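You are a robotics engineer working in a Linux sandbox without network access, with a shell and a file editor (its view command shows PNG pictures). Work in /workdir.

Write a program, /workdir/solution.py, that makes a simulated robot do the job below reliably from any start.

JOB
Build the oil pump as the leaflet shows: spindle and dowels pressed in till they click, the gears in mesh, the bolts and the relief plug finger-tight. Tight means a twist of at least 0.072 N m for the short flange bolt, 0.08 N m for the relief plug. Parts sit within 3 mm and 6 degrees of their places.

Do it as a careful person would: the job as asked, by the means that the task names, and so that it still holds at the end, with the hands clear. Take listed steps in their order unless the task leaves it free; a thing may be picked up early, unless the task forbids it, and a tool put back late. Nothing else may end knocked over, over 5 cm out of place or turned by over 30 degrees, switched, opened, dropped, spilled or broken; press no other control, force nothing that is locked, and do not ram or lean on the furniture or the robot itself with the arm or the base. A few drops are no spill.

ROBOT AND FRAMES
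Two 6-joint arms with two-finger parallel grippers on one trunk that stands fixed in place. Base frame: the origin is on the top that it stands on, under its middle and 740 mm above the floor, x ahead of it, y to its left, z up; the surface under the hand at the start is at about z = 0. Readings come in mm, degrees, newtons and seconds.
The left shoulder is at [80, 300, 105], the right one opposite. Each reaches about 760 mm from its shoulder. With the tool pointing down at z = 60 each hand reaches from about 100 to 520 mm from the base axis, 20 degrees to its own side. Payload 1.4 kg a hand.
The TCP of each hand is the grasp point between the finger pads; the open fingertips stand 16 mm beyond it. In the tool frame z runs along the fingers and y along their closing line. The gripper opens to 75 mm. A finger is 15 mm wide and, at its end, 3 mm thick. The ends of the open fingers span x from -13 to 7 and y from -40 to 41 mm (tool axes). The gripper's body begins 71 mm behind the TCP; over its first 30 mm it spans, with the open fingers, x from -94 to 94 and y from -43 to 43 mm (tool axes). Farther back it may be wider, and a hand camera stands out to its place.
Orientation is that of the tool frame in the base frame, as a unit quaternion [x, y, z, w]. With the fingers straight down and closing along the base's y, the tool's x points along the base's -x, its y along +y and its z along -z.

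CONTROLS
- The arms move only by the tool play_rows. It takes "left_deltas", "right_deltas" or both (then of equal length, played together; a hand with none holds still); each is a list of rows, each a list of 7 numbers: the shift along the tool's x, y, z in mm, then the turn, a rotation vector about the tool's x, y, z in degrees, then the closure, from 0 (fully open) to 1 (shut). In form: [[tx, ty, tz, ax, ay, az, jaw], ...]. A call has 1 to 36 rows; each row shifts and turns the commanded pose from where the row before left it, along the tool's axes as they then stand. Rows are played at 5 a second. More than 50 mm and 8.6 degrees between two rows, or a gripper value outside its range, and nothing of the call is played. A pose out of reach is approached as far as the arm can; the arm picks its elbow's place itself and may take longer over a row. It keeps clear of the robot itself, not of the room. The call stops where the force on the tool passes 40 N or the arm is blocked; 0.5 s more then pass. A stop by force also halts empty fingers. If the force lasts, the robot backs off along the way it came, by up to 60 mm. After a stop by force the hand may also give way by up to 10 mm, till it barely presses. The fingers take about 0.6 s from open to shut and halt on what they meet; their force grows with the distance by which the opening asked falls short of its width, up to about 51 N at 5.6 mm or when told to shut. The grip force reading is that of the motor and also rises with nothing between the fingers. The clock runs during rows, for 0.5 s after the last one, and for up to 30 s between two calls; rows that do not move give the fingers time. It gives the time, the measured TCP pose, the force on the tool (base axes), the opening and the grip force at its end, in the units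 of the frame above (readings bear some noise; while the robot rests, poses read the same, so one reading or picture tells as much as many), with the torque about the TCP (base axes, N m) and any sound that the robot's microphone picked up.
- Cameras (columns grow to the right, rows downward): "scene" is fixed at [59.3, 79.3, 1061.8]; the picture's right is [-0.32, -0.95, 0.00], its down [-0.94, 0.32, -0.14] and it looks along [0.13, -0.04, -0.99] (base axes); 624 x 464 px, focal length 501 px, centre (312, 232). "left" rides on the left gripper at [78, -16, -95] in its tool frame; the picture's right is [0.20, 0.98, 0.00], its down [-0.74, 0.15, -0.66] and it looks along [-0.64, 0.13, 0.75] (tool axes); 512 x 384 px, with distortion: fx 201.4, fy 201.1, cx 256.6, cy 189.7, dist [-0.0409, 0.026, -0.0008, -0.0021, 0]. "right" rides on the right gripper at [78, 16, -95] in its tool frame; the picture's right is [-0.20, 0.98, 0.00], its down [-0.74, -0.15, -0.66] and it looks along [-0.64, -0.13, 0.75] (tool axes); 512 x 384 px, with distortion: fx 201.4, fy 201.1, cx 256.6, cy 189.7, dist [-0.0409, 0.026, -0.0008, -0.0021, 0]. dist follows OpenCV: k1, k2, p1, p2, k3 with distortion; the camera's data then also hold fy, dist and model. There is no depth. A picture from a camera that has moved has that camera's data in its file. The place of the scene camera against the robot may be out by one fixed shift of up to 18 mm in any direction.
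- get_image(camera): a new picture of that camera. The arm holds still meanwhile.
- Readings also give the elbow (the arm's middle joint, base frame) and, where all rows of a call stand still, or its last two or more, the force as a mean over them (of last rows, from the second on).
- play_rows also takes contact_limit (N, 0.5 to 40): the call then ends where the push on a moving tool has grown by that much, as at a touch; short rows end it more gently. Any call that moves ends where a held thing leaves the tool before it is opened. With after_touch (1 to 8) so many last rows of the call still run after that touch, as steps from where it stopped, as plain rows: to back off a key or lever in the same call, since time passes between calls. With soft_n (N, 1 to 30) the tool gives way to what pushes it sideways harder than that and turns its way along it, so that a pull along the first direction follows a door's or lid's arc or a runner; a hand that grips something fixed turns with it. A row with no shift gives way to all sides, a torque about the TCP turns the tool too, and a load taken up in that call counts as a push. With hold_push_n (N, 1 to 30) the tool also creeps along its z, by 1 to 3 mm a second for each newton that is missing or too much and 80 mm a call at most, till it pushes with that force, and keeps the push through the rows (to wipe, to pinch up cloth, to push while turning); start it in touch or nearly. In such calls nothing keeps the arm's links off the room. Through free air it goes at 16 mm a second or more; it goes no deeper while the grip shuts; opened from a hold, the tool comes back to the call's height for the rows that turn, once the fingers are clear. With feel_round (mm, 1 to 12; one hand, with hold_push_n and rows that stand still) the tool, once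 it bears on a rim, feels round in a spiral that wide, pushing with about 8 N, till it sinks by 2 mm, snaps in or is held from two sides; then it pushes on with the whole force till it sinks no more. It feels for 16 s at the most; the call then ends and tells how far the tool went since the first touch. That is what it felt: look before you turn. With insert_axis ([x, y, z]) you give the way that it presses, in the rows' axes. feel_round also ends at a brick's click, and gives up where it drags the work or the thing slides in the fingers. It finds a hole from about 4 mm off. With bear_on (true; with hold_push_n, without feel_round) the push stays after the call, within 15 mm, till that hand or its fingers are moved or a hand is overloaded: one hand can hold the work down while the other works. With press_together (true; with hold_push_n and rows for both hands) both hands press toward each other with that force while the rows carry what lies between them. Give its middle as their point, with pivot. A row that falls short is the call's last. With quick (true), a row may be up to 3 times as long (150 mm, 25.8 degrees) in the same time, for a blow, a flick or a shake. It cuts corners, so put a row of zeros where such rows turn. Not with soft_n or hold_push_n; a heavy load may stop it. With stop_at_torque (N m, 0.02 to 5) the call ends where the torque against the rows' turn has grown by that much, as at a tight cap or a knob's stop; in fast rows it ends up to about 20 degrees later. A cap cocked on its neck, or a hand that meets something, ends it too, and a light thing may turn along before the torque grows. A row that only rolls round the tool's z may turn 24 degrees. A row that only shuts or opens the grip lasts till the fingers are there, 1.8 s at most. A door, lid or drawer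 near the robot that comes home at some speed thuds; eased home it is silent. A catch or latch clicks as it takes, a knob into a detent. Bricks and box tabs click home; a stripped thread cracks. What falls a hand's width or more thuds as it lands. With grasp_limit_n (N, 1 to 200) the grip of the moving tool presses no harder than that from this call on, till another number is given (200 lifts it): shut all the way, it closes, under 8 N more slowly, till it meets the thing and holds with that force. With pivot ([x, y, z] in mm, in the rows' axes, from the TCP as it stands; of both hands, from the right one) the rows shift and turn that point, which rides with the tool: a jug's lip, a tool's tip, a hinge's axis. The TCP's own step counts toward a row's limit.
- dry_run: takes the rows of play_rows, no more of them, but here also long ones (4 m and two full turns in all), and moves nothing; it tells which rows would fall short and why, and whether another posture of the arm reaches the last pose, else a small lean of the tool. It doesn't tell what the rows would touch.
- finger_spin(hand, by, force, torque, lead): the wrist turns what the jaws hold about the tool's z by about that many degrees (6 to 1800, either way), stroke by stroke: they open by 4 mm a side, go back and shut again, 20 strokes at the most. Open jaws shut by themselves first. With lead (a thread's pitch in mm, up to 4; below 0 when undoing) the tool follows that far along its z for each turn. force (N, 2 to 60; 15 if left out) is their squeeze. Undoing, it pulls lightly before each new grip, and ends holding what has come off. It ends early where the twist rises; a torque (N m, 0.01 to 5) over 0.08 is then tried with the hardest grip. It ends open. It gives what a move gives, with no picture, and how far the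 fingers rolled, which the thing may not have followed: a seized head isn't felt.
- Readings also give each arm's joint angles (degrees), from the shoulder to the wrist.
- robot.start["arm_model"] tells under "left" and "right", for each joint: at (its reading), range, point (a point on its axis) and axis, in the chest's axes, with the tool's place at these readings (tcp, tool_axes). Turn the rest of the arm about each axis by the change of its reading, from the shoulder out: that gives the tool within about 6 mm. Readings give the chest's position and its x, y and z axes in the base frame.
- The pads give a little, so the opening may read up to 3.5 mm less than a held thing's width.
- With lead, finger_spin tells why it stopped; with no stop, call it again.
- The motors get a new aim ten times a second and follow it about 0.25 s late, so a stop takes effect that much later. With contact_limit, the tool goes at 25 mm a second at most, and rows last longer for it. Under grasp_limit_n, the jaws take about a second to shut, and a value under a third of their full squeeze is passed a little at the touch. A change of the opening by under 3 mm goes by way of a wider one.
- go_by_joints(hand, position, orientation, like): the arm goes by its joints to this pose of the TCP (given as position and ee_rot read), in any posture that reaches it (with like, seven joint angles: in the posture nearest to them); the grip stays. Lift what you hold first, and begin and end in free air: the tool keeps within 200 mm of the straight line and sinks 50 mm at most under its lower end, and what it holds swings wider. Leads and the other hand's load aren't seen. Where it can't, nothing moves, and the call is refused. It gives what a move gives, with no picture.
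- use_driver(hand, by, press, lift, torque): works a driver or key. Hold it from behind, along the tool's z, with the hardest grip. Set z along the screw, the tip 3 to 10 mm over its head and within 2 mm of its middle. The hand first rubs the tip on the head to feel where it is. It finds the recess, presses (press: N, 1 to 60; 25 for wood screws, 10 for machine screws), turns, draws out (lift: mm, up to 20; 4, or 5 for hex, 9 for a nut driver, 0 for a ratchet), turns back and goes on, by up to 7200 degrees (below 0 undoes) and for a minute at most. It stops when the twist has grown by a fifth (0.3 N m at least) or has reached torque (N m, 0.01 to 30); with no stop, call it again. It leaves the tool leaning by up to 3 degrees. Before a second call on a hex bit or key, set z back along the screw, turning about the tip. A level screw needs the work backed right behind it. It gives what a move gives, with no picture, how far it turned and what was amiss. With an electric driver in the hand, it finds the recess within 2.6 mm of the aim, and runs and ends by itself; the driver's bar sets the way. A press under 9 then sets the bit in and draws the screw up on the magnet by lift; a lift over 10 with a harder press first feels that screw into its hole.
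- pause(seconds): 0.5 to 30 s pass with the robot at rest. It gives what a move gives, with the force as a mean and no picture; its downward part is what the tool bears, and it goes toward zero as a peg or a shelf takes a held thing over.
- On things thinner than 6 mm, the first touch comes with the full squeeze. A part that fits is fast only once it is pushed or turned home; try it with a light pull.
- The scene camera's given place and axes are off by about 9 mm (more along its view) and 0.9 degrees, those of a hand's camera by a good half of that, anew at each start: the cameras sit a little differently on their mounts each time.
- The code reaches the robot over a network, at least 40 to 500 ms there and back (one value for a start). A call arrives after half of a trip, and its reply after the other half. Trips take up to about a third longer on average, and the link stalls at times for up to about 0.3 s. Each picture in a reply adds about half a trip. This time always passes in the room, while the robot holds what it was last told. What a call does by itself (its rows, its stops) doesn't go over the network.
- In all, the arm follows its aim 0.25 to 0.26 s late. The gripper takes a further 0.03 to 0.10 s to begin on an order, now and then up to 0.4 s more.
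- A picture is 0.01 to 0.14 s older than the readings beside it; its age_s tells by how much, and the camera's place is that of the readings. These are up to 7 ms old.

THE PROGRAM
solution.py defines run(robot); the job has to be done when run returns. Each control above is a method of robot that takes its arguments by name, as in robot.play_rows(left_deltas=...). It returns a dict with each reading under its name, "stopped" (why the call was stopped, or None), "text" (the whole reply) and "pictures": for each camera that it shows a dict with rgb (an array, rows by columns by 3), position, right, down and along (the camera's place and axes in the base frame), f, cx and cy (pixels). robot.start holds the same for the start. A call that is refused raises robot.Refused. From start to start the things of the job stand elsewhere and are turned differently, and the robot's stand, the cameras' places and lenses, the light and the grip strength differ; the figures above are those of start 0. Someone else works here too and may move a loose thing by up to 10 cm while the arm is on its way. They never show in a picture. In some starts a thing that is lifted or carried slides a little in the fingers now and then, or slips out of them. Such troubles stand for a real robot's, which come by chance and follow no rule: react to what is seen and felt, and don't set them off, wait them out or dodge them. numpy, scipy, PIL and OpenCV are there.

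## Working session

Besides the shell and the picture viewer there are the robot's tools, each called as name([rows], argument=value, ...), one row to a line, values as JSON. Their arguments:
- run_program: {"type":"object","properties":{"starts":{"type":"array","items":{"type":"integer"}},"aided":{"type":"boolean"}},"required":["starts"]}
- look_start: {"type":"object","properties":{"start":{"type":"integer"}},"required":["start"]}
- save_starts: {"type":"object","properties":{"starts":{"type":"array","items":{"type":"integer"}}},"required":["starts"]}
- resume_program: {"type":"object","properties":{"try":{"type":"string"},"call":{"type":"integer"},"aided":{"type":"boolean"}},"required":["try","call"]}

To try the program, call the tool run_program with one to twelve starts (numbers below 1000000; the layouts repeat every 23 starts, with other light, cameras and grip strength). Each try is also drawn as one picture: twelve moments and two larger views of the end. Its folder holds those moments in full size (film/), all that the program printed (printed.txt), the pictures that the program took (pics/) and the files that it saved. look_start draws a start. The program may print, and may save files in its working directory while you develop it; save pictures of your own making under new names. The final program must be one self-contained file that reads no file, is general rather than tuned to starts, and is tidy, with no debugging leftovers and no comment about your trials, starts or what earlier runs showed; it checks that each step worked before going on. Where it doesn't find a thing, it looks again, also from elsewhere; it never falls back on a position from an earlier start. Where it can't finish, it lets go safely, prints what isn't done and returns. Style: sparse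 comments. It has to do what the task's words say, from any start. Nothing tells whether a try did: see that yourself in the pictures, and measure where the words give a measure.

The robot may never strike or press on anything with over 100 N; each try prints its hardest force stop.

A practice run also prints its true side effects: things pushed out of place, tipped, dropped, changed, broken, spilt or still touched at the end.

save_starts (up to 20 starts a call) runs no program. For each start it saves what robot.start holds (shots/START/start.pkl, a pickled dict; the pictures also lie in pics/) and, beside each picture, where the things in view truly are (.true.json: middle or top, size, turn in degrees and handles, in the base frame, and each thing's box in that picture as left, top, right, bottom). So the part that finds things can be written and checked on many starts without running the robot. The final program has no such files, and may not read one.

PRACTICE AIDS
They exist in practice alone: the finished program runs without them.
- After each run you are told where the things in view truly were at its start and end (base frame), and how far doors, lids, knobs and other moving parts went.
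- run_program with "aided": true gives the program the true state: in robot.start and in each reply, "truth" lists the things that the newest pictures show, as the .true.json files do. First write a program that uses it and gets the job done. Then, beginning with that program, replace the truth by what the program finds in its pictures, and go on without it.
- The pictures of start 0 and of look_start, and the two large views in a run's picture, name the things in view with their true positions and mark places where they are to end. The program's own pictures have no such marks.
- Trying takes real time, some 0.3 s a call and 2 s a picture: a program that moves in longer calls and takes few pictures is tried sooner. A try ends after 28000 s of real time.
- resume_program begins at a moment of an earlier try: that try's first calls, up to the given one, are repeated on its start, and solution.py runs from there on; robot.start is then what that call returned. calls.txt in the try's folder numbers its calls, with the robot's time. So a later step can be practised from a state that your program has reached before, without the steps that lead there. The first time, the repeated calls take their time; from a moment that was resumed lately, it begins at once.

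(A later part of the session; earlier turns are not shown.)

```bash
cd /workdir; cat src/i_*.py src/j_*.py
```

```text
# ------------------------------------------------------ moving and looking

FLOOR, CARRY = 57.0, 76.0  # no loose part is taller than the first; hands and loads travel above the second
STATIONS = np.array([[46, -31, 107, 79, 12, -108], [7, 7, 95, 81, 42, -104], [27, -8, 105, 81, -27, 56],
                     [-12, -7, 111, 72, -47, 81], [-29, -20, 123, 53, -28, 111], [-7, 5, 96, 77, -30, 104],
                     [49, 2, 98, 79, -35, 112], [94, -43, 127, 78, -20, 111]]) * DEG
PARKED = np.array([72, -23, 115, 80, 0, 108]) * DEG
MIRRORED = {"left": np.ones(6), "right": np.array([-1, 1, 1, 1, -1, -1.0])}


class Rig:
    """Both arms, and the bench as they have seen it."""

    def __init__(self, robot):
        self.robot, self.readings, self.snaps, self.last_view = robot, robot.start, 0, {}
        self.arms = [Arm(self, side) for side in SIDES]
        self.bench = Bench({arm.side: arm.model for arm in self.arms})
        self.random = np.random.default_rng(0)

    def call(self, name, **arguments):
        try:
            reply = getattr(self.robot, name)(**arguments)
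        except self.robot.Refused as refusal:
            reply = {"stopped": f"refused: {refusal}", "text": ""}
        self.readings = {**self.readings, **reply}
        self.snaps += any(line.startswith("heard") and ("snap" in line or "click" in line) for line in reply["text"].splitlines())
        return reply

    def other(self, arm):
        return self.arms[arm is self.arms[0]]

    def room(self, arm, opening=None, without=None, floor=FLOOR):
        """The obstacles as they are now; with an opening, as the bare hand will find them down at its work."""
        other, load = self.other(arm), []
        posture, spheres = PARKED * MIRRORED[other.side], arm_spheres(other.side, 75)
        if opening is None:
            posture, opening = other.posture(), max(arm.opening, arm.width())
            load = [(*corner, 2) for corner in apply(arm.load.hold, arm.load.kind.box)] if arm.load else []
        else:
            floor = -10.0
        spheres = spheres[spheres[:, 4] > 4]
        return Room(arm.model, arm_spheres(arm.side, opening, load), (other.model.centres(posture, spheres), spheres[:, 4]),
                    self.bench.slabs(without), self.bench.leaflet, self.bench.walls, floor)

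    def travel(self, arm, posture, floor=FLOOR, then=()):
        """Goes to a posture, provided that the arm can then follow some further commands."""
        for margin in (15, 18, 10, 5):
            route = self.room(arm, floor=floor).route(arm.posture(arm.command), posture, margin, self.random)
            if route and arm.clear_of_itself([*(commands := arm.way_through(route[1:])), *then]):
                arm.play(commands)
                if length(arm.read_pose()[:3, 3] - arm.command[:3, 3]) > 7:
                    arm.shake([arm.command])
                    arm.anchor(1)
                if length(arm.pose()[:3, 3] - arm.model.tool(posture)[:3, 3]) < 12:
                    return
            elif arm.load is None and arm.opening < arm.width() - 3:
                arm.play([arm.opening])
        raise Detour(f"there is no free way for the {arm.side} arm")

    def park(self, arm):
        if abs(arm.posture() - PARKED * MIRRORED[arm.side]).max() > 8 * DEG:
            self.travel(arm, PARKED * MIRRORED[arm.side])

    def hover(self, arm, pose):
        """Takes the hand to carrying height behind a pose, with the other arm out of its way."""
        posture = arm.model.posture(raised(pose, arm.load), 30, 1)
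        self.park(self.other(arm))
        if posture is not None:
            with contextlib.suppress(Detour):
                self.travel(arm, posture, then=[arm.aim(stop) for stop in between(arm.model.tool(posture), pose, 30)])
                return
        arm.barred.append(pose)
        raise Detour(f"the {arm.side} hand has to come another way")

    def rise(self, arm, straight=14):
        pose = arm.pose()
        if raised(pose, arm.load)[2, 3] > pose[2, 3] + 8:
            stops = between(pose, shifted(pose, straight * UP), 7)
            stops += between(stops[-1], raised(stops[-1], arm.load), 20)
            arm.play([arm.aim(stop) for stop in [pose] + stops + stops[-1:]])

    def look(self, arm):
        view = View(arm.side, self.call("get_image", camera=arm.side)["pictures"][arm.side], arm.width())
        view.arms, view.load = {each.side: each.joints() for each in self.arms}, arm.load
        if view.joints is None:
            view.joints = arm.joints()
        self.bench.prepare(view)
        self.last_view[arm.side] = view
        return view

    def survey(self, arm, scatter=0.0):
        views = []
        for k, station in enumerate(STATIONS * MIRRORED[arm.side]):
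            station = np.clip(station + scatter * self.random.normal(size=6), JOINT_LOW + 4 * DEG, JOINT_HIGH - 4 * DEG)
            arm.opening = 0.0 if arm.load else 10.5 if k % 4 else 75.0
            if self.room(arm, floor=80).clearance(station) > 8:
                with contextlib.suppress(Trouble):
                    self.travel(arm, arm.model.true_joints(station), 80)
                    views.append(self.look(arm))
        self.park(arm)
        return views

    def get_bearings(self):
        scene, views = View("scene", self.robot.start["pictures"]["scene"]), []
        self.bench.find_leaflet(scene)
        self.bench.walls = find_walls(scene)
        for scatter in (0, 6 * DEG, 10 * DEG):
            for arm in self.arms:
                views += self.survey(arm, scatter)
            own = {arm: [view for view in views if view.camera == arm.side] for arm in self.arms}
            if min(map(len, own.values())) >= 4:
                for arm in self.arms:
                    arm.model.mount = find_mount(own[arm])
                self.bench.take_in(views)
                if self.bench.all(BODY):
                    self.bench.find_small(views)
                    self.bench.sight_small(views)
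                    return
        raise Stuck("the pump body isn't to be seen")

    def view_of(self, place, bearing):
        """A close picture of a place, looking about along a bearing from the nearer arm's line to it."""
        arm = min(self.arms, key=lambda each: length(place - BASES[each.side]))
        arm.opening, height = (0.0, 150) if arm.load else (75.0, 125)
        outwards = math.atan2(*(place - BASES[arm.side])[1::-1])
        self.park(self.other(arm))
        for back, turn in itertools.product((55, 120, 200), (0, 20, -20, 40, -40, 70, -70)):
            yaw = outwards + bearing + turn * DEG
            posture = arm.model.posture(hand_down(place * [1, 1, 0] + rot_z(yaw) @ [-back, 0, height], yaw), 16, 2)
            if posture is not None and self.room(arm).clearance(posture) > 16:
                with contextlib.suppress(Trouble):
                    self.travel(arm, posture)
                    return [self.look(arm)]
        return []

    def resurvey(self):
        views = []
        for arm in self.arms:
            self.park(self.other(arm))
            views += self.survey(arm, 3 * DEG)
        return views

    def comb(self, side):
        places = [np.array([x, side * y, 0.0]) for x in (120, 260, 400) for y in (60, 210, 360, 510)]
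        bearings = self.random.uniform(-100, 100, len(places)) * DEG
        return [view for place, bearing in zip(places, bearings) if inside_by(self.bench.mat, place) > 0
                for view in self.view_of(place, bearing)]

    def searches(self, kind):
        """Looks ever more widely while a thing is missing, and gives each set of pictures that didn't show it."""
        bench, hints, follows = self.bench, self.bench.hints[kind], 0
        sweeps = [self.resurvey, functools.partial(self.comb, 1), functools.partial(self.comb, -1)]
        while bench.missing(kind):
            if hints and follows < 4:
                focus, follows = hints.pop(), follows + 1
                views = [view for bearing in (-85, 0, 85) for view in self.view_of(focus, bearing * DEG)]
            elif bench.all(kind):
                return
            elif sweeps:
                focus, follows, views = None, 0, sweeps.pop(0)()
            else:
                bench.letdowns.clear()
                raise Trouble(f"the {kind.name} isn't to be seen")
            bench.find_again(kind, views, focus)
            if bench.missing(kind):
                yield views
        hints.clear()

    def find(self, kind):
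        for _ in self.searches(kind):
            pass


def backed(pose, height):
    """A pose drawn back along the fingers till it is so much higher."""
    return shifted(pose, height * pose[:3, 2] / min(pose[2, 2], -0.5))


def raised(pose, load):
    points = np.vstack([[TIP], apply(load.hold, load.kind.corners)]) if load else [TIP]
    return backed(pose, CARRY - apply(pose, points)[:, 2].min())


# ---------------------------------------------------------------- planning

# From the foot: the fingertips' height on a standing part and the pads' place on a lying one.
# Then the least and most that the fingers may read on it, and how far they open to let it go.
Handling = collections.namedtuple("Handling", "tips lying least most release")
HANDLING = {DOWEL: Handling(15, 17, 6, 11, 18), SPINDLE: Handling(29, 33, 8, 13, 20),
            IDLER: Handling(12, 14, 32, 40, 46), DRIVE: Handling(42, 48, 8, 13, 22),
            BOLT: Handling(29.3, 26, 5, 18, 24), PLUNGER: Handling(11, 12, 12, 17, 25),
            PLUG: Handling(28.5, 24, 9, 25, 34), COVER: Handling(2, 0, 54, 60, 70),
            BODY: Handling(14, 0, 54, 61, 75)}

# Heights of the part's foot in the body: where it first meets something, would lodge if dropped, is let go, and ends.
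Step = collections.namedtuple("Step", "kind place entry lodged depth seat")
STEPS = ([Step(DOWEL, hole, 34, 31, 23, 23) for hole in DOWEL_HOLES]
         + [Step(SPINDLE, IDLER_AXIS, 14, 10, 3, 3), Step(IDLER, IDLER_AXIS, 43, 36, 25, 14),
            Step(DRIVE, DRIVE_AXIS, 23.7, 22, 4, 4), Step(COVER, (0, 0), 60, 36, 34, 34.3)]
         + [Step(BOLT, hole, 49, 31.5, 31.5, 24) for hole in BOLT_HOLES]
         + [Step(PLUNGER, TOWER_AXIS, 49.5, 49.5, 40.5, 8), Step(PLUG, TOWER_AXIS, 49.5, 31.3, 31.3, 26.8)])
PRESSED, LAID, PITCH = (DOWEL, SPINDLE), (IDLER, DRIVE, COVER, PLUNGER), {BOLT: 1.25, PLUG: 1.5}

Reach = collections.namedtuple("Reach", "cost pose")
Grasp = collections.namedtuple("Grasp", "cost thing arm pose opening load")
Seating = collections.namedtuple("Seating", "cost pose swing")  # swing: how far the hand can turn from there, clockwise
Placing = collections.namedtuple("Placing", "moves pose")  # moves: how often it has to be set down after this

LEANS = np.array([0, 10, -10, 20, -20, 30, -30, 37, -37, 44, -44]) * DEG


def cheapest(options):
    return min(filter(None, options), key=lambda option: option[0], default=None)


def slant(hold):
    """The lean at which the hand holds its part upright."""
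    return math.atan2(-hold[0, 2], -hold[2, 2])


def squared(hold):
    """A hold once the flat pads have centred and straightened the part."""
    hold = frame(TIP, rot(np.cross(hold[:3, 2], unit(hold[:3, 2] * [1, 0, 1])))) @ frame(-TIP) @ hold
    return shifted(hold, (0, -hold[1, 3], 0))


def pinched(kind, tool, pose):
    """The load that a hand has after closing anyhow on a part."""
    hold = inverse(tool) @ pose
    return Load(kind, shifted(hold, (0, -apply(hold, kind.centre)[1], 0)), tool[:3, :3])


def column(arm, room, pose, below, above, least, give=3):
    """How well the hand can come to a pose and go on straight down, or None."""
    posture = arm.model.posture(pose, give, 3)
    if posture is None or arm.is_barred(reached := arm.model.tool(posture)) or room.clearance(posture) < least:
        return None
    stops = [shifted(reached, z * UP) for z in np.arange(-below, 0, 9)] + [backed(reached, min(z, above)) for z in (0, 8, 18, 30, 45, 99)]
    postures = [arm.model.posture(stop, 12, 1) for stop in stops]
    gap = -1 if any(each is None for each in postures) else room.clearance(np.array(postures)).min()
    tilt = length(reached[:3, 2] - pose[:3, 2]) / DEG
    cramp = max(0, 12 - arm.model.margin(posture))
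    return Reach(5 * tilt + 0.3 * max(0, 12 - gap) ** 2 + 0.5 * cramp, reached) if gap > least else None


def ways_to_take(kind, pose, lean):
    """Sets of tool poses, each with a cost, that give the same hold on a part."""
    handling, axis = HANDLING[kind], pose[:3, 2]

    def tool(point, yaw, deeper=0):
        placed = hand_down(apply(pose, point), yaw, lean) @ frame(deeper * UP - TIP)
        return shifted(placed, max(0, 1 - apply(placed, [(-8, 0, 16), (6, 0, 16)])[:, 2].min()) * UP)

    if kind in LARGE:
        return [[(abs(x) / 2, tool((kind.centre[0] + x, 0, handling.tips), heading(pose) + turn))]
                for x in (0, 16, -16) for turn in (0, math.pi)]
    if abs(axis[2]) < 0.95:
        return [[(0, tool(handling.lying * UP, math.atan2(axis[1], axis[0]) + turn, 4))] for turn in (0, math.pi)]
    turns = np.arange(0, 360, 20 if kind is IDLER else 15) * DEG
    return [[(abs(wrap(turn, FLAT)) / DEG * (kind in PITCH), tool((handling.tips if axis[2] > 0 else 9) * UP, heading(pose) + math.pi / 2 + turn))
             for turn in turns]]


class Planner:
    """Works out how a part gets to its seat, if need be by way of the bench and the other hand."""

    def __init__(self, rig, step, thing=None):
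        self.rig, self.bench, self.step, self.kind, self.thing = rig, rig.bench, step, step.kind, thing
        release = HANDLING[step.kind].release
        self.opening = min(75, release + 12)
        self.wide = {arm: rig.room(arm, self.opening, thing) for arm in rig.arms}
        self.narrow = {arm: rig.room(arm, release, thing) for arm in rig.arms}
        self.seatings = {}

    def grasps(self, pose, leans):
        for lean, arm in itertools.product(leans, self.rig.arms):
            for ways in ways_to_take(self.kind, pose, lean):
                options, now = [], arm.pose()
                for cost, tool in ways:
                    if reach := column(arm, self.wide[arm], tool, 0, CARRY, 2.5):
                        cost += reach.cost + abs(lean) / DEG + 2 * length(tool[:3, 0] - now[:3, 0])
                        load = Load(self.kind, squared(inverse(reach.pose) @ pose))
                        options.append(Grasp(cost, self.thing, arm, reach.pose, self.opening, load))
                if options:
                    yield cheapest(options)

    def seat_yaws(self):
        if self.kind is COVER:
            return [0.0]
        if self.kind is DRIVE:
            return np.arange(9) * TOOTH - heading(self.bench.seat_of(IDLER))
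        return np.arange(0, -360, -10) * DEG

    def seating(self, arm, hold):
        """The best pose with the part just over its seat, or None."""
        key = arm, round(slant(hold) / DEG), self.kind in (COVER, DRIVE) and tuple(np.round(hold[0], 1))
        if key not in self.seatings:
            steep = abs(slant(hold)) > (6 if self.kind in PITCH else 23) * DEG
            self.seatings[key] = None if steep or self.bench.missing(BODY) else cheapest(self.seatings_for(arm, hold))
        return self.seatings[key]

    def seatings_for(self, arm, hold):
        step, body, reaches = self.step, self.bench.body().pose, []
        foot = apply(body, (*step.place, step.entry + 4))
        for yaw in self.seat_yaws():
            tool = frame(foot, body[:3, :3] @ rot_z(yaw)) @ inverse(hold)
            below = min(foot[2] - (step.seat if step.kind in PITCH else step.depth), apply(tool, TIP)[2] - max(step.entry, 34) - 6)
            reaches.append(column(arm, self.narrow[arm], tool, max(below, 9 * (step.kind is IDLER)), CARRY - foot[2], 1))
        for k, reach in enumerate(reaches):
            run = list(itertools.takewhile(bool, (reaches * 2)[k:k + (19 if step.kind in PITCH else 1)]))
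            flats = (len(run) - 1) // 6
            if run and (flats or step.kind not in PITCH):
                cost = max(each.cost for each in run[:6 * flats + 1]) + (60 / flats if flats else 0)
                cost -= 0.12 * min(apply(inverse(reach.pose), body[:3, 3])[0], 20)
                yield Seating(cost, shifted(reach.pose, foot - (reach.pose @ hold)[:3, 3]), flats * FLAT)

    def awkwardness(self):
        """The cost of the best seating, however the part is held."""
        for lean in LEANS[:5]:
            holds = [inverse(ways[0][1]) for ways in ways_to_take(self.kind, frame(), lean)]
            if best := cheapest(self.seating(arm, hold) for arm in self.rig.arms for hold in holds):
                return best.cost + abs(lean) / DEG
        return 300

    def moves_from(self, pose):
        """How often a part that rests in this pose has to be set down before it can be fitted."""
        if pose[2, 2] < 0.95:
            return 2 if any(abs(slant(grasp.load.hold)) < 56 * DEG for grasp in self.grasps(pose, LEANS[5:])) else 9
        grasps = list(self.grasps(pose, LEANS[:1]))
        return 0 if any(grasp.cost < 16 and self.seating(grasp.arm, grasp.load.hold) for grasp in grasps) else 1 if grasps else 9

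    def free_places(self, arm):
        places = ground_grid((110, -620), (470, 621), 20).reshape(-1, 3)
        own, far = (length(places - BASES[each.side]) for each in (arm, self.rig.other(arm)))
        space = self.bench.space_at(places, self.thing) - length(self.kind.corners[:, :2]).max()
        worth = np.minimum(space, 60) - 0.3 * np.maximum(far - 400, 0) - 0.3 * np.maximum(own - 390, 0)
        worth[(space < 14) | (own < 190) | (own > 465)] = -np.inf
        for _ in range(24):
            if worth.max() > -np.inf:
                place = places[worth.argmax()]
                worth[length(places - place) < 45] = -np.inf
                yield place

    def placing(self, arm, load):
        """The best way to set a load down, or None. It is stood up if the hand can lean far enough."""
        _, hold, attitude = load
        if attitude is None:
            lean = slant(hold)
            if abs(lean) > 62 * DEG:
                lean -= math.copysign(max(self.kind.tilts[:2]) * DEG, lean)
            attitude = hand_down((0, 0, 0), 0, lean)[:3, :3]
        best, lying = None, attitude[2] @ hold[:3, 2] < 0.95
        for k, place in enumerate(self.free_places(arm)):
            reaches = []
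            for yaw in np.arange(0, 360, 15) * DEG:
                tool = frame(rotation=rot_z(yaw) @ attitude)
                lowest = apply(tool @ hold, self.kind.corners)[:, 2].min()
                tool = shifted(tool, place - (*self.kind.middle(tool @ hold)[:2], lowest))
                reaches.append(column(arm, self.wide[arm], tool, 0, CARRY, 5))
            for reach in sorted(filter(None, reaches), key=lambda each: each.cost)[:24 if self.kind is COVER or lying else 1]:
                best = cheapest([best, Placing(self.moves_from(reach.pose @ hold) + reach.cost / 100, reach.pose)])
                if best.moves < (2.1 if lying else 0.04 + 0.02 * k):
                    return best
        return best

    def direct_grasp(self):
        for leans in (LEANS[:1], LEANS[1:5] if self.thing.tilt() < 0.3 else LEANS[1:]):
            best = cheapest(grasp._replace(cost=grasp.cost + seating.cost) for grasp in self.grasps(self.thing.pose, leans)
                            if (seating := self.seating(grasp.arm, grasp.load.hold)))
            if best:
                return best
        return None

    def relay_grasp(self):
        best, grasps = None, self.grasps(self.thing.pose, LEANS)
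        for grasp in sorted(grasps, key=lambda each: each.cost + 2 * abs(slant(each.load.hold)) / DEG)[:6]:
            if placing := self.placing(grasp.arm, grasp.load):
                best = cheapest([best, grasp._replace(cost=grasp.cost + 100 * (1 + placing.moves))])
                if placing.moves < 1:
                    break
        return best

    def rough_grasp(self):
        """Any pinch that gets the part out of where it is; at need the fingertips may graze its neighbours."""
        kind, thing, pinches = self.kind, self.thing, []
        corners, centre = apply(thing.pose, kind.corners), apply(thing.pose, kind.centre)
        heights = np.arange(corners[:, 2].min() + 2, corners[:, 2].max() - 4, 3)
        for yaw in thing.yaw() + np.arange(0, 360, 15) * DEG:
            local = (corners - centre) @ rot_z(yaw)
            (span, width, _), middle = np.ptp(local, axis=0), (local[:, 1].min() + local[:, 1].max()) / 2
            for lean, along, height in itertools.product((0, 15, -15, 30, -30), (0, 0.14, -0.14, 0.28, -0.28), heights if width < 66 else ()):
                tip = centre * [1, 1, 0] + rot_z(yaw) @ (along * span, middle, height)
                cost = width + abs(lean) / 2 + 80 * abs(along) + 2 * abs(height + 6 - centre[2])
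                pinches.append((cost, hand_down(tip, yaw, lean * DEG) @ frame(-TIP), width))
        for graze in (1.5, 5, 10):
            for (cost, tool, width), arm in itertools.product(sorted(pinches, key=lambda pinch: pinch[0]), self.rig.arms):
                opening, room = min(75, width + (22 if thing.vague and graze < 5 else 12)), copy.copy(self.wide[arm])
                room.spheres = np.vstack([arm_spheres(arm.side, each) for each in (opening, min(width, HANDLING[kind].most))])
                room.spheres[room.spheres[:, 4] < 4, 4] -= graze
                if reach := column(arm, room, tool, 0, CARRY, 1, give=9):
                    return Grasp(cost + 10 * graze, thing, arm, reach.pose, opening, pinched(kind, reach.pose, thing.pose))
        return None

    def viewpoint(self, arm, pose):
        """A pose near this one from which the load shows against the mat, with the body beside it."""
        view, room, body = copy.copy(self.rig.last_view[arm.side]), self.rig.room(arm), self.bench.body()
        view.opening, view.load = arm.width(), arm.load
        self.bench.prepare(view)
        options = []
        for radius, angle in itertools.product((25, 50, 75, 100, 130, 160), np.arange(0, 360, 20) * DEG):
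            posture = arm.model.posture(shifted(raised(pose, arm.load), radius * rot_z(angle)[:, 0]), 9, 2)
            if posture is not None and room.clearance(posture) > 10 and not arm.is_barred(tool := arm.model.tool(posture)):
                view.pose = tool @ arm.model.mount
                rays = apply(tool @ arm.load.hold, self.kind.box) - view.pose[:3, 3]
                behind = np.vstack([view.pose[:3, 3] + rays * (z - view.pose[2, 3]) / np.minimum(rays[:, 2:], -20) for z in (0, 16, 32, 48)])
                cost = 5 * max(0, 6 - self.bench.space_at(behind).min()) - 250 * self.bench.share_seen(view, body, 25)
                options.append(Reach(cost + 0.2 * radius + 0.3 * length(view.pose[:3, 3] - body.pose[:3, 3]), tool))
        return cheapest(options).pose if options else pose


def plan_body_shift(rig, steps):
    """If the next seat is awkward: a grasp on the pump body and the short shift that suits all remaining steps best."""
    body, now = rig.bench.body(), Planner(rig, steps[0]).awkwardness()
    if now < 70:
        return None
    carry, home, options = steps[0]._replace(kind=BODY), body.spot, []
    grasps = sorted(Planner(rig, carry).grasps(home.pose, LEANS[:7]), key=lambda grasp: grasp.cost)
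    outline = apply(home.pose, np.vstack([BODY.top[0].points, BODY.corners])) * [1, 1, 0]
    for radius, angle in itertools.product((22, 42, 80), np.arange(0, 360, 30) * DEG):
        shift = radius * rot_z(angle)[:, 0]
        body.spot = Spot(shifted(home.pose, shift))
        swept = np.vstack([outline + share * shift for share in np.linspace(0.2, 1, 5)])
        if rig.bench.space_at(swept, body).min() > 6 and Planner(rig, steps[0]).awkwardness() < now - 20:
            rooms = Planner(rig, carry).wide
            if grasp := next((each for each in grasps if column(each.arm, rooms[each.arm], shifted(each.pose, shift), 0, CARRY, 2.5)), None):
                worst = max(Planner(rig, step).awkwardness() for step in steps if step is steps[0] or step.kind in PITCH)
                options.append((worst + radius ** 2 / 100, grasp, shift))
    body.spot = home
    return cheapest(options)[1:] if options else None
```

```bash
cd /workdir; cat src/k_*.py
```

```text
# ----------------------------------------------------------------- fitting

WIGGLE = np.array([0, 0.7, 1, 0.94, 0.86, 0.77, 0.69, 0.6, 0.51, 0.4, 0.3, 0, 0])
TAPS = np.array([(0, 0, 0), (-1.5, 0, 1), (1.5, 0, -1), (0, 1.3, -2), (0, -1.3, 2), (-3, 0, 0), (3, 0, 0)])


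class Descent:
    """Lowers a held part along an upright line; the soft joints limit the force."""

    def __init__(self, arm, pose, height):
        self.arm, self.foot = arm, arm.load.hold[:3, 3]
        self.level = self.meant = shifted(pose, -height * UP)
        self.spin = {DRIVE: 3 * DEG, COVER: 0.8 * DEG}.get(arm.load.kind, 0)

    def at(self, height):
        return shifted(self.level, height * UP)

    def offset(self):
        return apply(self.arm.pose(), self.foot) - apply(self.level, self.foot)

    def height(self):
        return self.offset()[2]

    def aside(self, pose, shift, turn):
        pivot = apply(pose, self.foot)
        return frame(pivot + shift, rot_z(turn * self.spin)) @ frame(-pivot) @ pose

    def wiggle(self, count):
        """Rubs the part round on what it rests on, the wider the oftener that has been tried."""
        arm, pose, radius = self.arm, self.at(self.height() - 2.5), 3.5 + 0.6 * max(0, count - 1)
        arm.play([arm.aim(self.aside(pose, share * radius * rot_z(1.9 * k + count)[:, 0], share * (count + 1) * math.sin(0.9 * k)), 1.6)
                  for k, share in enumerate(WIGGLE)])
        arm.command = shifted(arm.command, 0.6 * np.clip(self.offset(), -2, 2) * [1, 1, 0])

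    def tap(self, count):
        """Lifts the part off what it rests on and sets it down again a little to one side."""
        (x, y, turn), height = TAPS[count], self.height()
        self.level = self.aside(self.meant, rot_z(heading(self.meant)) @ (x, y, 0), turn)
        self.arm.settle(self.at(height + 5), 0.7)
        self.arm.line(self.at(height - 6), 3.4)

    def slide_in(self, step):
        """A part that is let go on its way only has to get there; the others have to come to rest."""
        rests = step.kind not in (IDLER, PLUNGER)
        height, stalls, taps = self.height() + 2, 0, 0
        for _ in range(45):
            before, height = height, self.height()
            stalls = stalls + 1 if height > before - 1.2 else 0
            if rests and height < step.depth - 6:
                raise Trouble("there is nothing under it")
            if height < step.depth + min(1.2 * stalls, 7 if step.kind is COVER else 3.5) and (stalls or not rests):
                return
            if not stalls:
                self.arm.line(self.at(max(height - 10, step.depth - (9 if rests else 4))), 3.4)
            elif stalls % 2 == 0 and height > step.entry - 5 and taps < len(TAPS):
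                self.tap(taps)
                taps += 1
            elif stalls < 9 + taps:
                self.wiggle(stalls - 1 - taps)
            else:
                break
        raise Trouble("it doesn't go in")

    def press_in(self, step):
        arm, snaps = self.arm, self.arm.rig.snaps
        arm.line(self.at(step.entry - 6), 3.4)
        for count in range(len(TAPS)):
            if count:
                self.tap(count)
            if self.height() > step.entry - 1:
                self.wiggle(1)
            touched = self.height()
            for force in (4, 8, 12, 16, 20, 24):
                if force > 8 and self.height() > max(step.entry - 7.5, touched - 2.8):
                    break
                command = arm.aim(self.at(self.height()), force)
                arm.play(between(arm.command, command, 4) + [command])
                if arm.rig.snaps > snaps:
                    return
                if self.height() < step.depth - 6:
                    raise Trouble("there is nothing under it")
        raise Trouble("it doesn't click home")

    def touch_down(self):
        for _ in range(6):
            before = self.height()
            self.arm.line(self.at(before - 7), 2.4)
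            if self.height() > before - 1.2:
                return


class Screwing:
    """Turns a bolt or the plug down with the fingers, stroke by stroke."""

    TIGHT, FIRM = 0.15, 0.115  # torque readings, which hold some 0.03 N m of the wrist's own friction

    def __init__(self, arm, step, seating, body):
        self.arm, self.step, self.handling = arm, step, HANDLING[step.kind]
        self.first = self.yaw = heading(seating.pose) + math.pi
        self.last, self.turned, self.axis = self.first - seating.swing, 0.0, apply(body, (*step.place, 0))
        self.thread = (step.depth - step.seat) / PITCH[step.kind] * 2 * math.pi

    def tool(self, yaw):
        foot = self.step.seat + (self.step.depth - self.step.seat) * max(0, 1 - self.turned / self.thread)
        return hand_down(self.axis + (foot + self.handling.tips) * UP, yaw) @ frame(-TIP)

    def arc(self, end, pace, force=0.0):
        yaws, self.yaw = np.linspace(self.yaw, end, math.ceil(abs(end - self.yaw) / (pace * DEG) - 1e-6) + 1), end
        return [self.arm.aim(self.tool(yaw), force) for yaw in yaws[1:]]

    def take_back(self, yaw):
        self.arm.play([self.arm.aim(self.tool(self.yaw)), self.handling.release] + self.arc(yaw, 22.5), quick=True)
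        miss = apply(self.arm.pose(), TIP) - apply(self.tool(yaw), TIP)
        if length(miss) > 2.6:
            self.arm.settle(self.tool(yaw), 1.5)

    def check_grip(self):
        if self.arm.reading("gripper_force") < 5 or not self.handling.least < self.arm.width() < self.handling.most:
            raise Trouble("the fingers lost its head")

    def stroke(self, opening, pace, force, **options):
        start = self.yaw
        free = self.arm.play([opening] + self.arc(self.last, pace, force), **options)
        if not free:
            self.yaw += wrap(heading(self.arm.pose()) + math.pi - self.yaw - math.pi / 2) + math.pi / 2
        self.turned += start - self.yaw
        self.check_grip()
        return free

    def run_down(self):
        light = {BOLT: 10, PLUG: 16}[self.step.kind]
        while self.turned < self.thread + 8 * math.pi:
            if self.turned + self.yaw - self.last < self.thread - 100 * DEG:
                self.stroke(light if self.turned else 0, 22.5, 1 if self.turned else 3, quick=True)
            elif not self.stroke(light, 6, 1 if self.turned < self.thread else 3, stop_at_torque=0.12):
                return
            self.take_back(self.first)
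        raise Trouble("it doesn't get tight")

    def tighten(self):
        """Turns on by small steps and opens the fingers under load. Tells whether it was tight."""
        square = self.first - (self.first - self.yaw) % FLAT
        self.take_back(square if square - self.last > 45 * DEG else self.first)
        self.arm.settle(self.tool(self.yaw))
        self.arm.play([0, self.arm.aim(self.tool(self.yaw), 4)])
        self.check_grip()
        torques, firm = [0.0, 0.0], 0
        while self.yaw > self.last and firm < 6 and np.mean(torques[-2:]) < self.TIGHT and len(torques) < 26:
            self.arm.play(self.arc(self.yaw - (2 if torques[-1] > 0.08 else 3.5) * DEG, 4, 4) * 2)
            torques.append(self.arm.reading("wrist_torque")[2])
            firm = firm + 1 if np.mean(torques[-3:]) > self.FIRM else 0
        self.arm.play([self.arm.aim(self.tool(self.yaw), 0.5)] * 2 + [self.handling.release])
        return firm >= 6 or np.mean(torques[-2:]) >= self.TIGHT


# ----------------------------------------------------------------- the job

class Job:
    PATIENCE = 1800  # seconds for one step

    def __init__(self, robot):
        self.rig = Rig(robot)
        self.bench, self.done, self.misfits, self.screwing = self.rig.bench, 0, 0, None

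    def build(self):
        self.rig.get_bearings()
        for step in STEPS[self.done:]:
            self.insist(step)
            self.done, self.misfits, self.screwing = self.done + 1, 0, None

    def insist(self, step):
        troubles, deadline = 0, self.rig.readings["time_s"] + self.PATIENCE
        for _ in range(200):
            try:
                self.draw_back()
                return self.fit(step)
            except Detour:
                pass
            except Trouble as trouble:
                print(f"{step.kind.name}: {trouble}")
                troubles += 1
            if troubles == 16 or self.rig.readings["time_s"] > deadline:
                break
        raise Stuck(f"gave up on the {step.kind.name}")

    def draw_back(self):
        for arm in self.rig.arms:
            if arm.load is None and arm.opening < arm.width() + 1 < 70 and arm.reading("gripper_force") > 5:
                arm.let_go(min(75, arm.width() + 14))
            self.rig.rise(arm, 28 if arm.load else 14)

    def holder(self):
        return next((arm for arm in self.rig.arms if arm.load), None)

    def fit(self, step):
        self.rig.find(BODY)
        if self.screwing:
            self.take_head(self.screwing)
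        elif not self.holder() and (plan := plan_body_shift(self.rig, STEPS[self.done:])):
            self.shift_body(step, *plan)
            raise Detour("the pump body has been shifted")
        elif self.holder() or self.seek(step):
            self.insert(step, *self.fetch(step))
        if self.screwing:
            self.screwing.run_down()
            if not self.screwing.tighten():
                raise Trouble("it isn't tight yet")

    def shift_body(self, step, grasp, shift):
        arm, planned = grasp.arm, self.bench.body().pose
        arm.opening = grasp.opening
        self.rig.hover(arm, grasp.pose)
        arm.settle(self.check_body(arm, step, planned) @ inverse(planned) @ grasp.pose)
        arm.play([0])
        start = arm.pose()
        if HANDLING[BODY].least < arm.width() < HANDLING[BODY].most:
            for offset in (20 * UP, 20 * UP + shift, shift):
                arm.line(shifted(start, offset), 4, 2)
        arm.let_go(grasp.opening)
        self.bench.body().spot = Spot(shifted(planned, (arm.pose() - start)[:3, 3] * [1, 1, 0]))
        self.rig.rise(arm, 36)
        self.sight_body(arm, self.rig.look(arm), step)

    def seek(self, step):
        """Finds the part, also after a fall. Tells whether it still has to be put in."""
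        bench, kind = self.bench, step.kind
        for views in self.rig.searches(kind):
            lodged = bench.body().pose @ frame((*step.place, step.lodged))
            fell_there = bench.dropped_at is not None and length((bench.dropped_at - lodged[:3, 3])[:2]) < 90
            bench.dropped_at = None
            if fell_there and kind in LAID and self.confirm(step, views):
                return False
            if kind in SMALL:
                bench.find_stray(kind, views)
            if fell_there and bench.missing(kind):
                bench.things.append(Thing(kind, lodged, vague=True))
        bench.dropped_at = None
        return True

    def choose_grasp(self, step, things):
        vague = [thing for thing in things if thing.vague]
        planners = [Planner(self.rig, step, thing) for thing in vague or things]
        for way in [Planner.rough_grasp] if vague else [Planner.direct_grasp, Planner.relay_grasp, Planner.rough_grasp]:
            if grasp := cheapest(map(way, planners)):
                return grasp
        self.bench.forget(planners[0].thing)
        for arm in self.rig.arms:
            arm.barred.clear()
        raise Trouble("no hand can take it where it is")

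    def approach(self, step, things):
        grasp = self.choose_grasp(step, things)
        grasp.arm.opening = grasp.opening
        self.rig.hover(grasp.arm, grasp.pose)
        return grasp

    def pick_up(self, step):
        grasp = self.approach(step, self.bench.all(step.kind))
        if not grasp.thing.vague:
            if self.bench.locate(self.rig.look(grasp.arm), grasp.thing) is None:
                self.bench.forget(grasp.thing)
                raise Trouble("it is no longer where it was")
            grasp = self.approach(step, [grasp.thing])
        _, thing, arm, pose, opening, (kind, _, attitude) = grasp
        if attitude is None:
            least, most = HANDLING[kind].least, HANDLING[kind].most
            arm.settle(pose)
        else:
            least, most = min(HANDLING[kind].least, 15), 72
            arm.settle(backed(pose, 22), 1.5)
            arm.line(pose, 5, 2)
        arm.play([0])
        if not least < arm.width() < most:
            self.bench.forget(thing)
            arm.let_go(opening)
            raise Trouble("the fingers missed it")
        self.bench.things.remove(thing)
        arm.load = Load(kind, squared(inverse(arm.pose()) @ thing.pose)) if attitude is None else pinched(kind, arm.pose(), thing.pose)
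        self.misfits = 0
        self.rig.rise(arm, 28 if thing.vague else 14)
        return arm

    def set_down(self, arm, step):
        planner, sure = Planner(self.rig, step), arm.load.attitude is None
        placing = planner.placing(arm, arm.load)
        if placing is None:
            arm.barred.clear()
            arm.load = pinched(step.kind, hand_down((0, 0, 0), 0), hand_down((0, 0, 0), 0) @ arm.load.hold)
            raise Trouble("there is no place to set it down")
        self.rig.hover(arm, placing.pose)
        meant = placing.pose @ arm.load.hold
        if sure:
            arm.load = self.bench.measure_load(self.rig.look(arm))
        descent = Descent(arm, meant @ inverse(arm.load.hold), 0)
        arm.settle(descent.at(11 if sure else 25), 2)
        arm.line(descent.at(5), 3)
        descent.touch_down()
        if sure:
            self.bench.put(step.kind, arm.pose() @ arm.load.hold)
        else:
            self.bench.lose(step.kind, step.kind.middle(meant))
        arm.let_go(min(75, max(planner.opening, arm.width() + 16)))
        self.rig.rise(arm)

    def fetch(self, step):
        """Gets the part into a hand that can fit it, and looks at both it and the body."""
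        arm = self.holder() or self.pick_up(step)
        planner = Planner(self.rig, step)
        if arm.load.attitude is None and self.misfits < 2 and (seating := planner.seating(arm, arm.load.hold)):
            self.rig.hover(arm, planner.viewpoint(arm, seating.pose))
            view = self.rig.look(arm)
            self.sight_body(arm, view, step)
            arm.load = self.bench.measure_load(view)
            if step.kind is DRIVE:
                self.bench.read_teeth(view, IDLER)
            if seating := Planner(self.rig, step).seating(arm, arm.load.hold):
                return arm, seating
        self.set_down(arm, step)
        raise Detour("it has to be taken anew")

    def sight_body(self, arm, view, step):
        pose = self.bench.locate(view, self.bench.body(), (*step.place, max(step.entry, 34)))
        if pose is None:
            arm.barred.append(arm.pose())
            self.bench.forget(self.bench.body())
            raise Trouble("the pump body isn't where it was")
        return pose

    def check_body(self, arm, step, planned):
        """The body's pose from a last close look, which has to bear out the plan."""
        view = self.rig.look(arm)
        pose = self.sight_body(arm, view, step) if self.bench.share_seen(view, self.bench.body()) > 0.3 else planned
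        if length(apply(pose, (*step.place, 0)) - apply(planned, (*step.place, 0))) > 4:
            raise Detour("the pump body has moved")
        return pose

    def insert(self, step, arm, seating):
        planned = self.bench.body().pose
        self.rig.hover(arm, seating.pose)
        arm.line(shifted(seating.pose, 5 * UP), 12, 2)
        body = self.check_body(arm, step, planned)
        pose = body @ inverse(planned) @ seating.pose
        descent = Descent(arm, pose @ frame((-0.6, 0, 0)), step.entry + 4)
        arm.settle(descent.at(step.entry + 4), 0.8)
        self.misfits += 1
        (descent.press_in if step.kind in PRESSED else descent.slide_in)(step)
        if step.kind in PITCH:
            arm.load, self.screwing = None, Screwing(arm, step, seating, body)
        else:
            arm.let_go(HANDLING[step.kind].release)
        if not self.confirm(step, self.views_of_body(arm)):
            self.bench.lose(step.kind, pose[:3, 3], dropped=True)
            raise Trouble("it isn't in its place")

    def views_of_body(self, arm):
        with contextlib.suppress(Trouble):
            self.rig.rise(arm)
            yield self.rig.look(arm)
            for bearing in (-60, 60, 0):
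                yield from self.rig.view_of(self.bench.body().middle(), bearing * DEG)

    def confirm(self, step, views):
        """Counts a part as fitted. One that neither clicks nor gets tight has to show in its place."""
        self.bench.fitted.append((step.kind, frame((*step.place, step.seat))))
        if step.kind not in LAID or any(self.bench.shows_fitted(view, step.kind) for view in views):
            return True
        self.bench.fitted.pop()
        return False

    def take_head(self, screwing):
        """Gets the fingers back on a bolt or the plug that has been put in."""
        arm, step = screwing.arm, screwing.step
        planned = self.bench.body().pose
        arm.opening, screwing.yaw, screwing.axis = screwing.handling.release, screwing.first, apply(planned, (*step.place, 0))
        self.rig.hover(arm, screwing.tool(screwing.first))
        screwing.axis = apply(self.check_body(arm, step, planned), (*step.place, 0))
        arm.settle(screwing.tool(screwing.first))
        arm.play([0])
        if arm.width() < screwing.handling.least:
            self.screwing = None
            self.bench.fitted.pop()
            self.bench.lose(step.kind, screwing.axis)
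            raise Trouble("it isn't in its hole")

    def finish(self):
        """Sets down what is still held and takes both hands away."""
        for _ in range(6):
            with contextlib.suppress(Trouble):
                self.draw_back()
                if self.holder():
                    self.set_down(self.holder(), STEPS[self.done])
                for arm in sorted(self.rig.arms, key=lambda each: abs(each.pose()[1, 3])):
                    self.rig.park(arm)
                return


def run(robot):
    job = Job(robot)
    for stage in (job.build, job.finish):
        try:
            stage()
        except Exception as error:
            print(f"Stopped: {error}")
    left = [step.kind.name for step in STEPS[job.done:]]
    print("Not fitted: " + ", ".join(left) if left else "The pump is built.")
```

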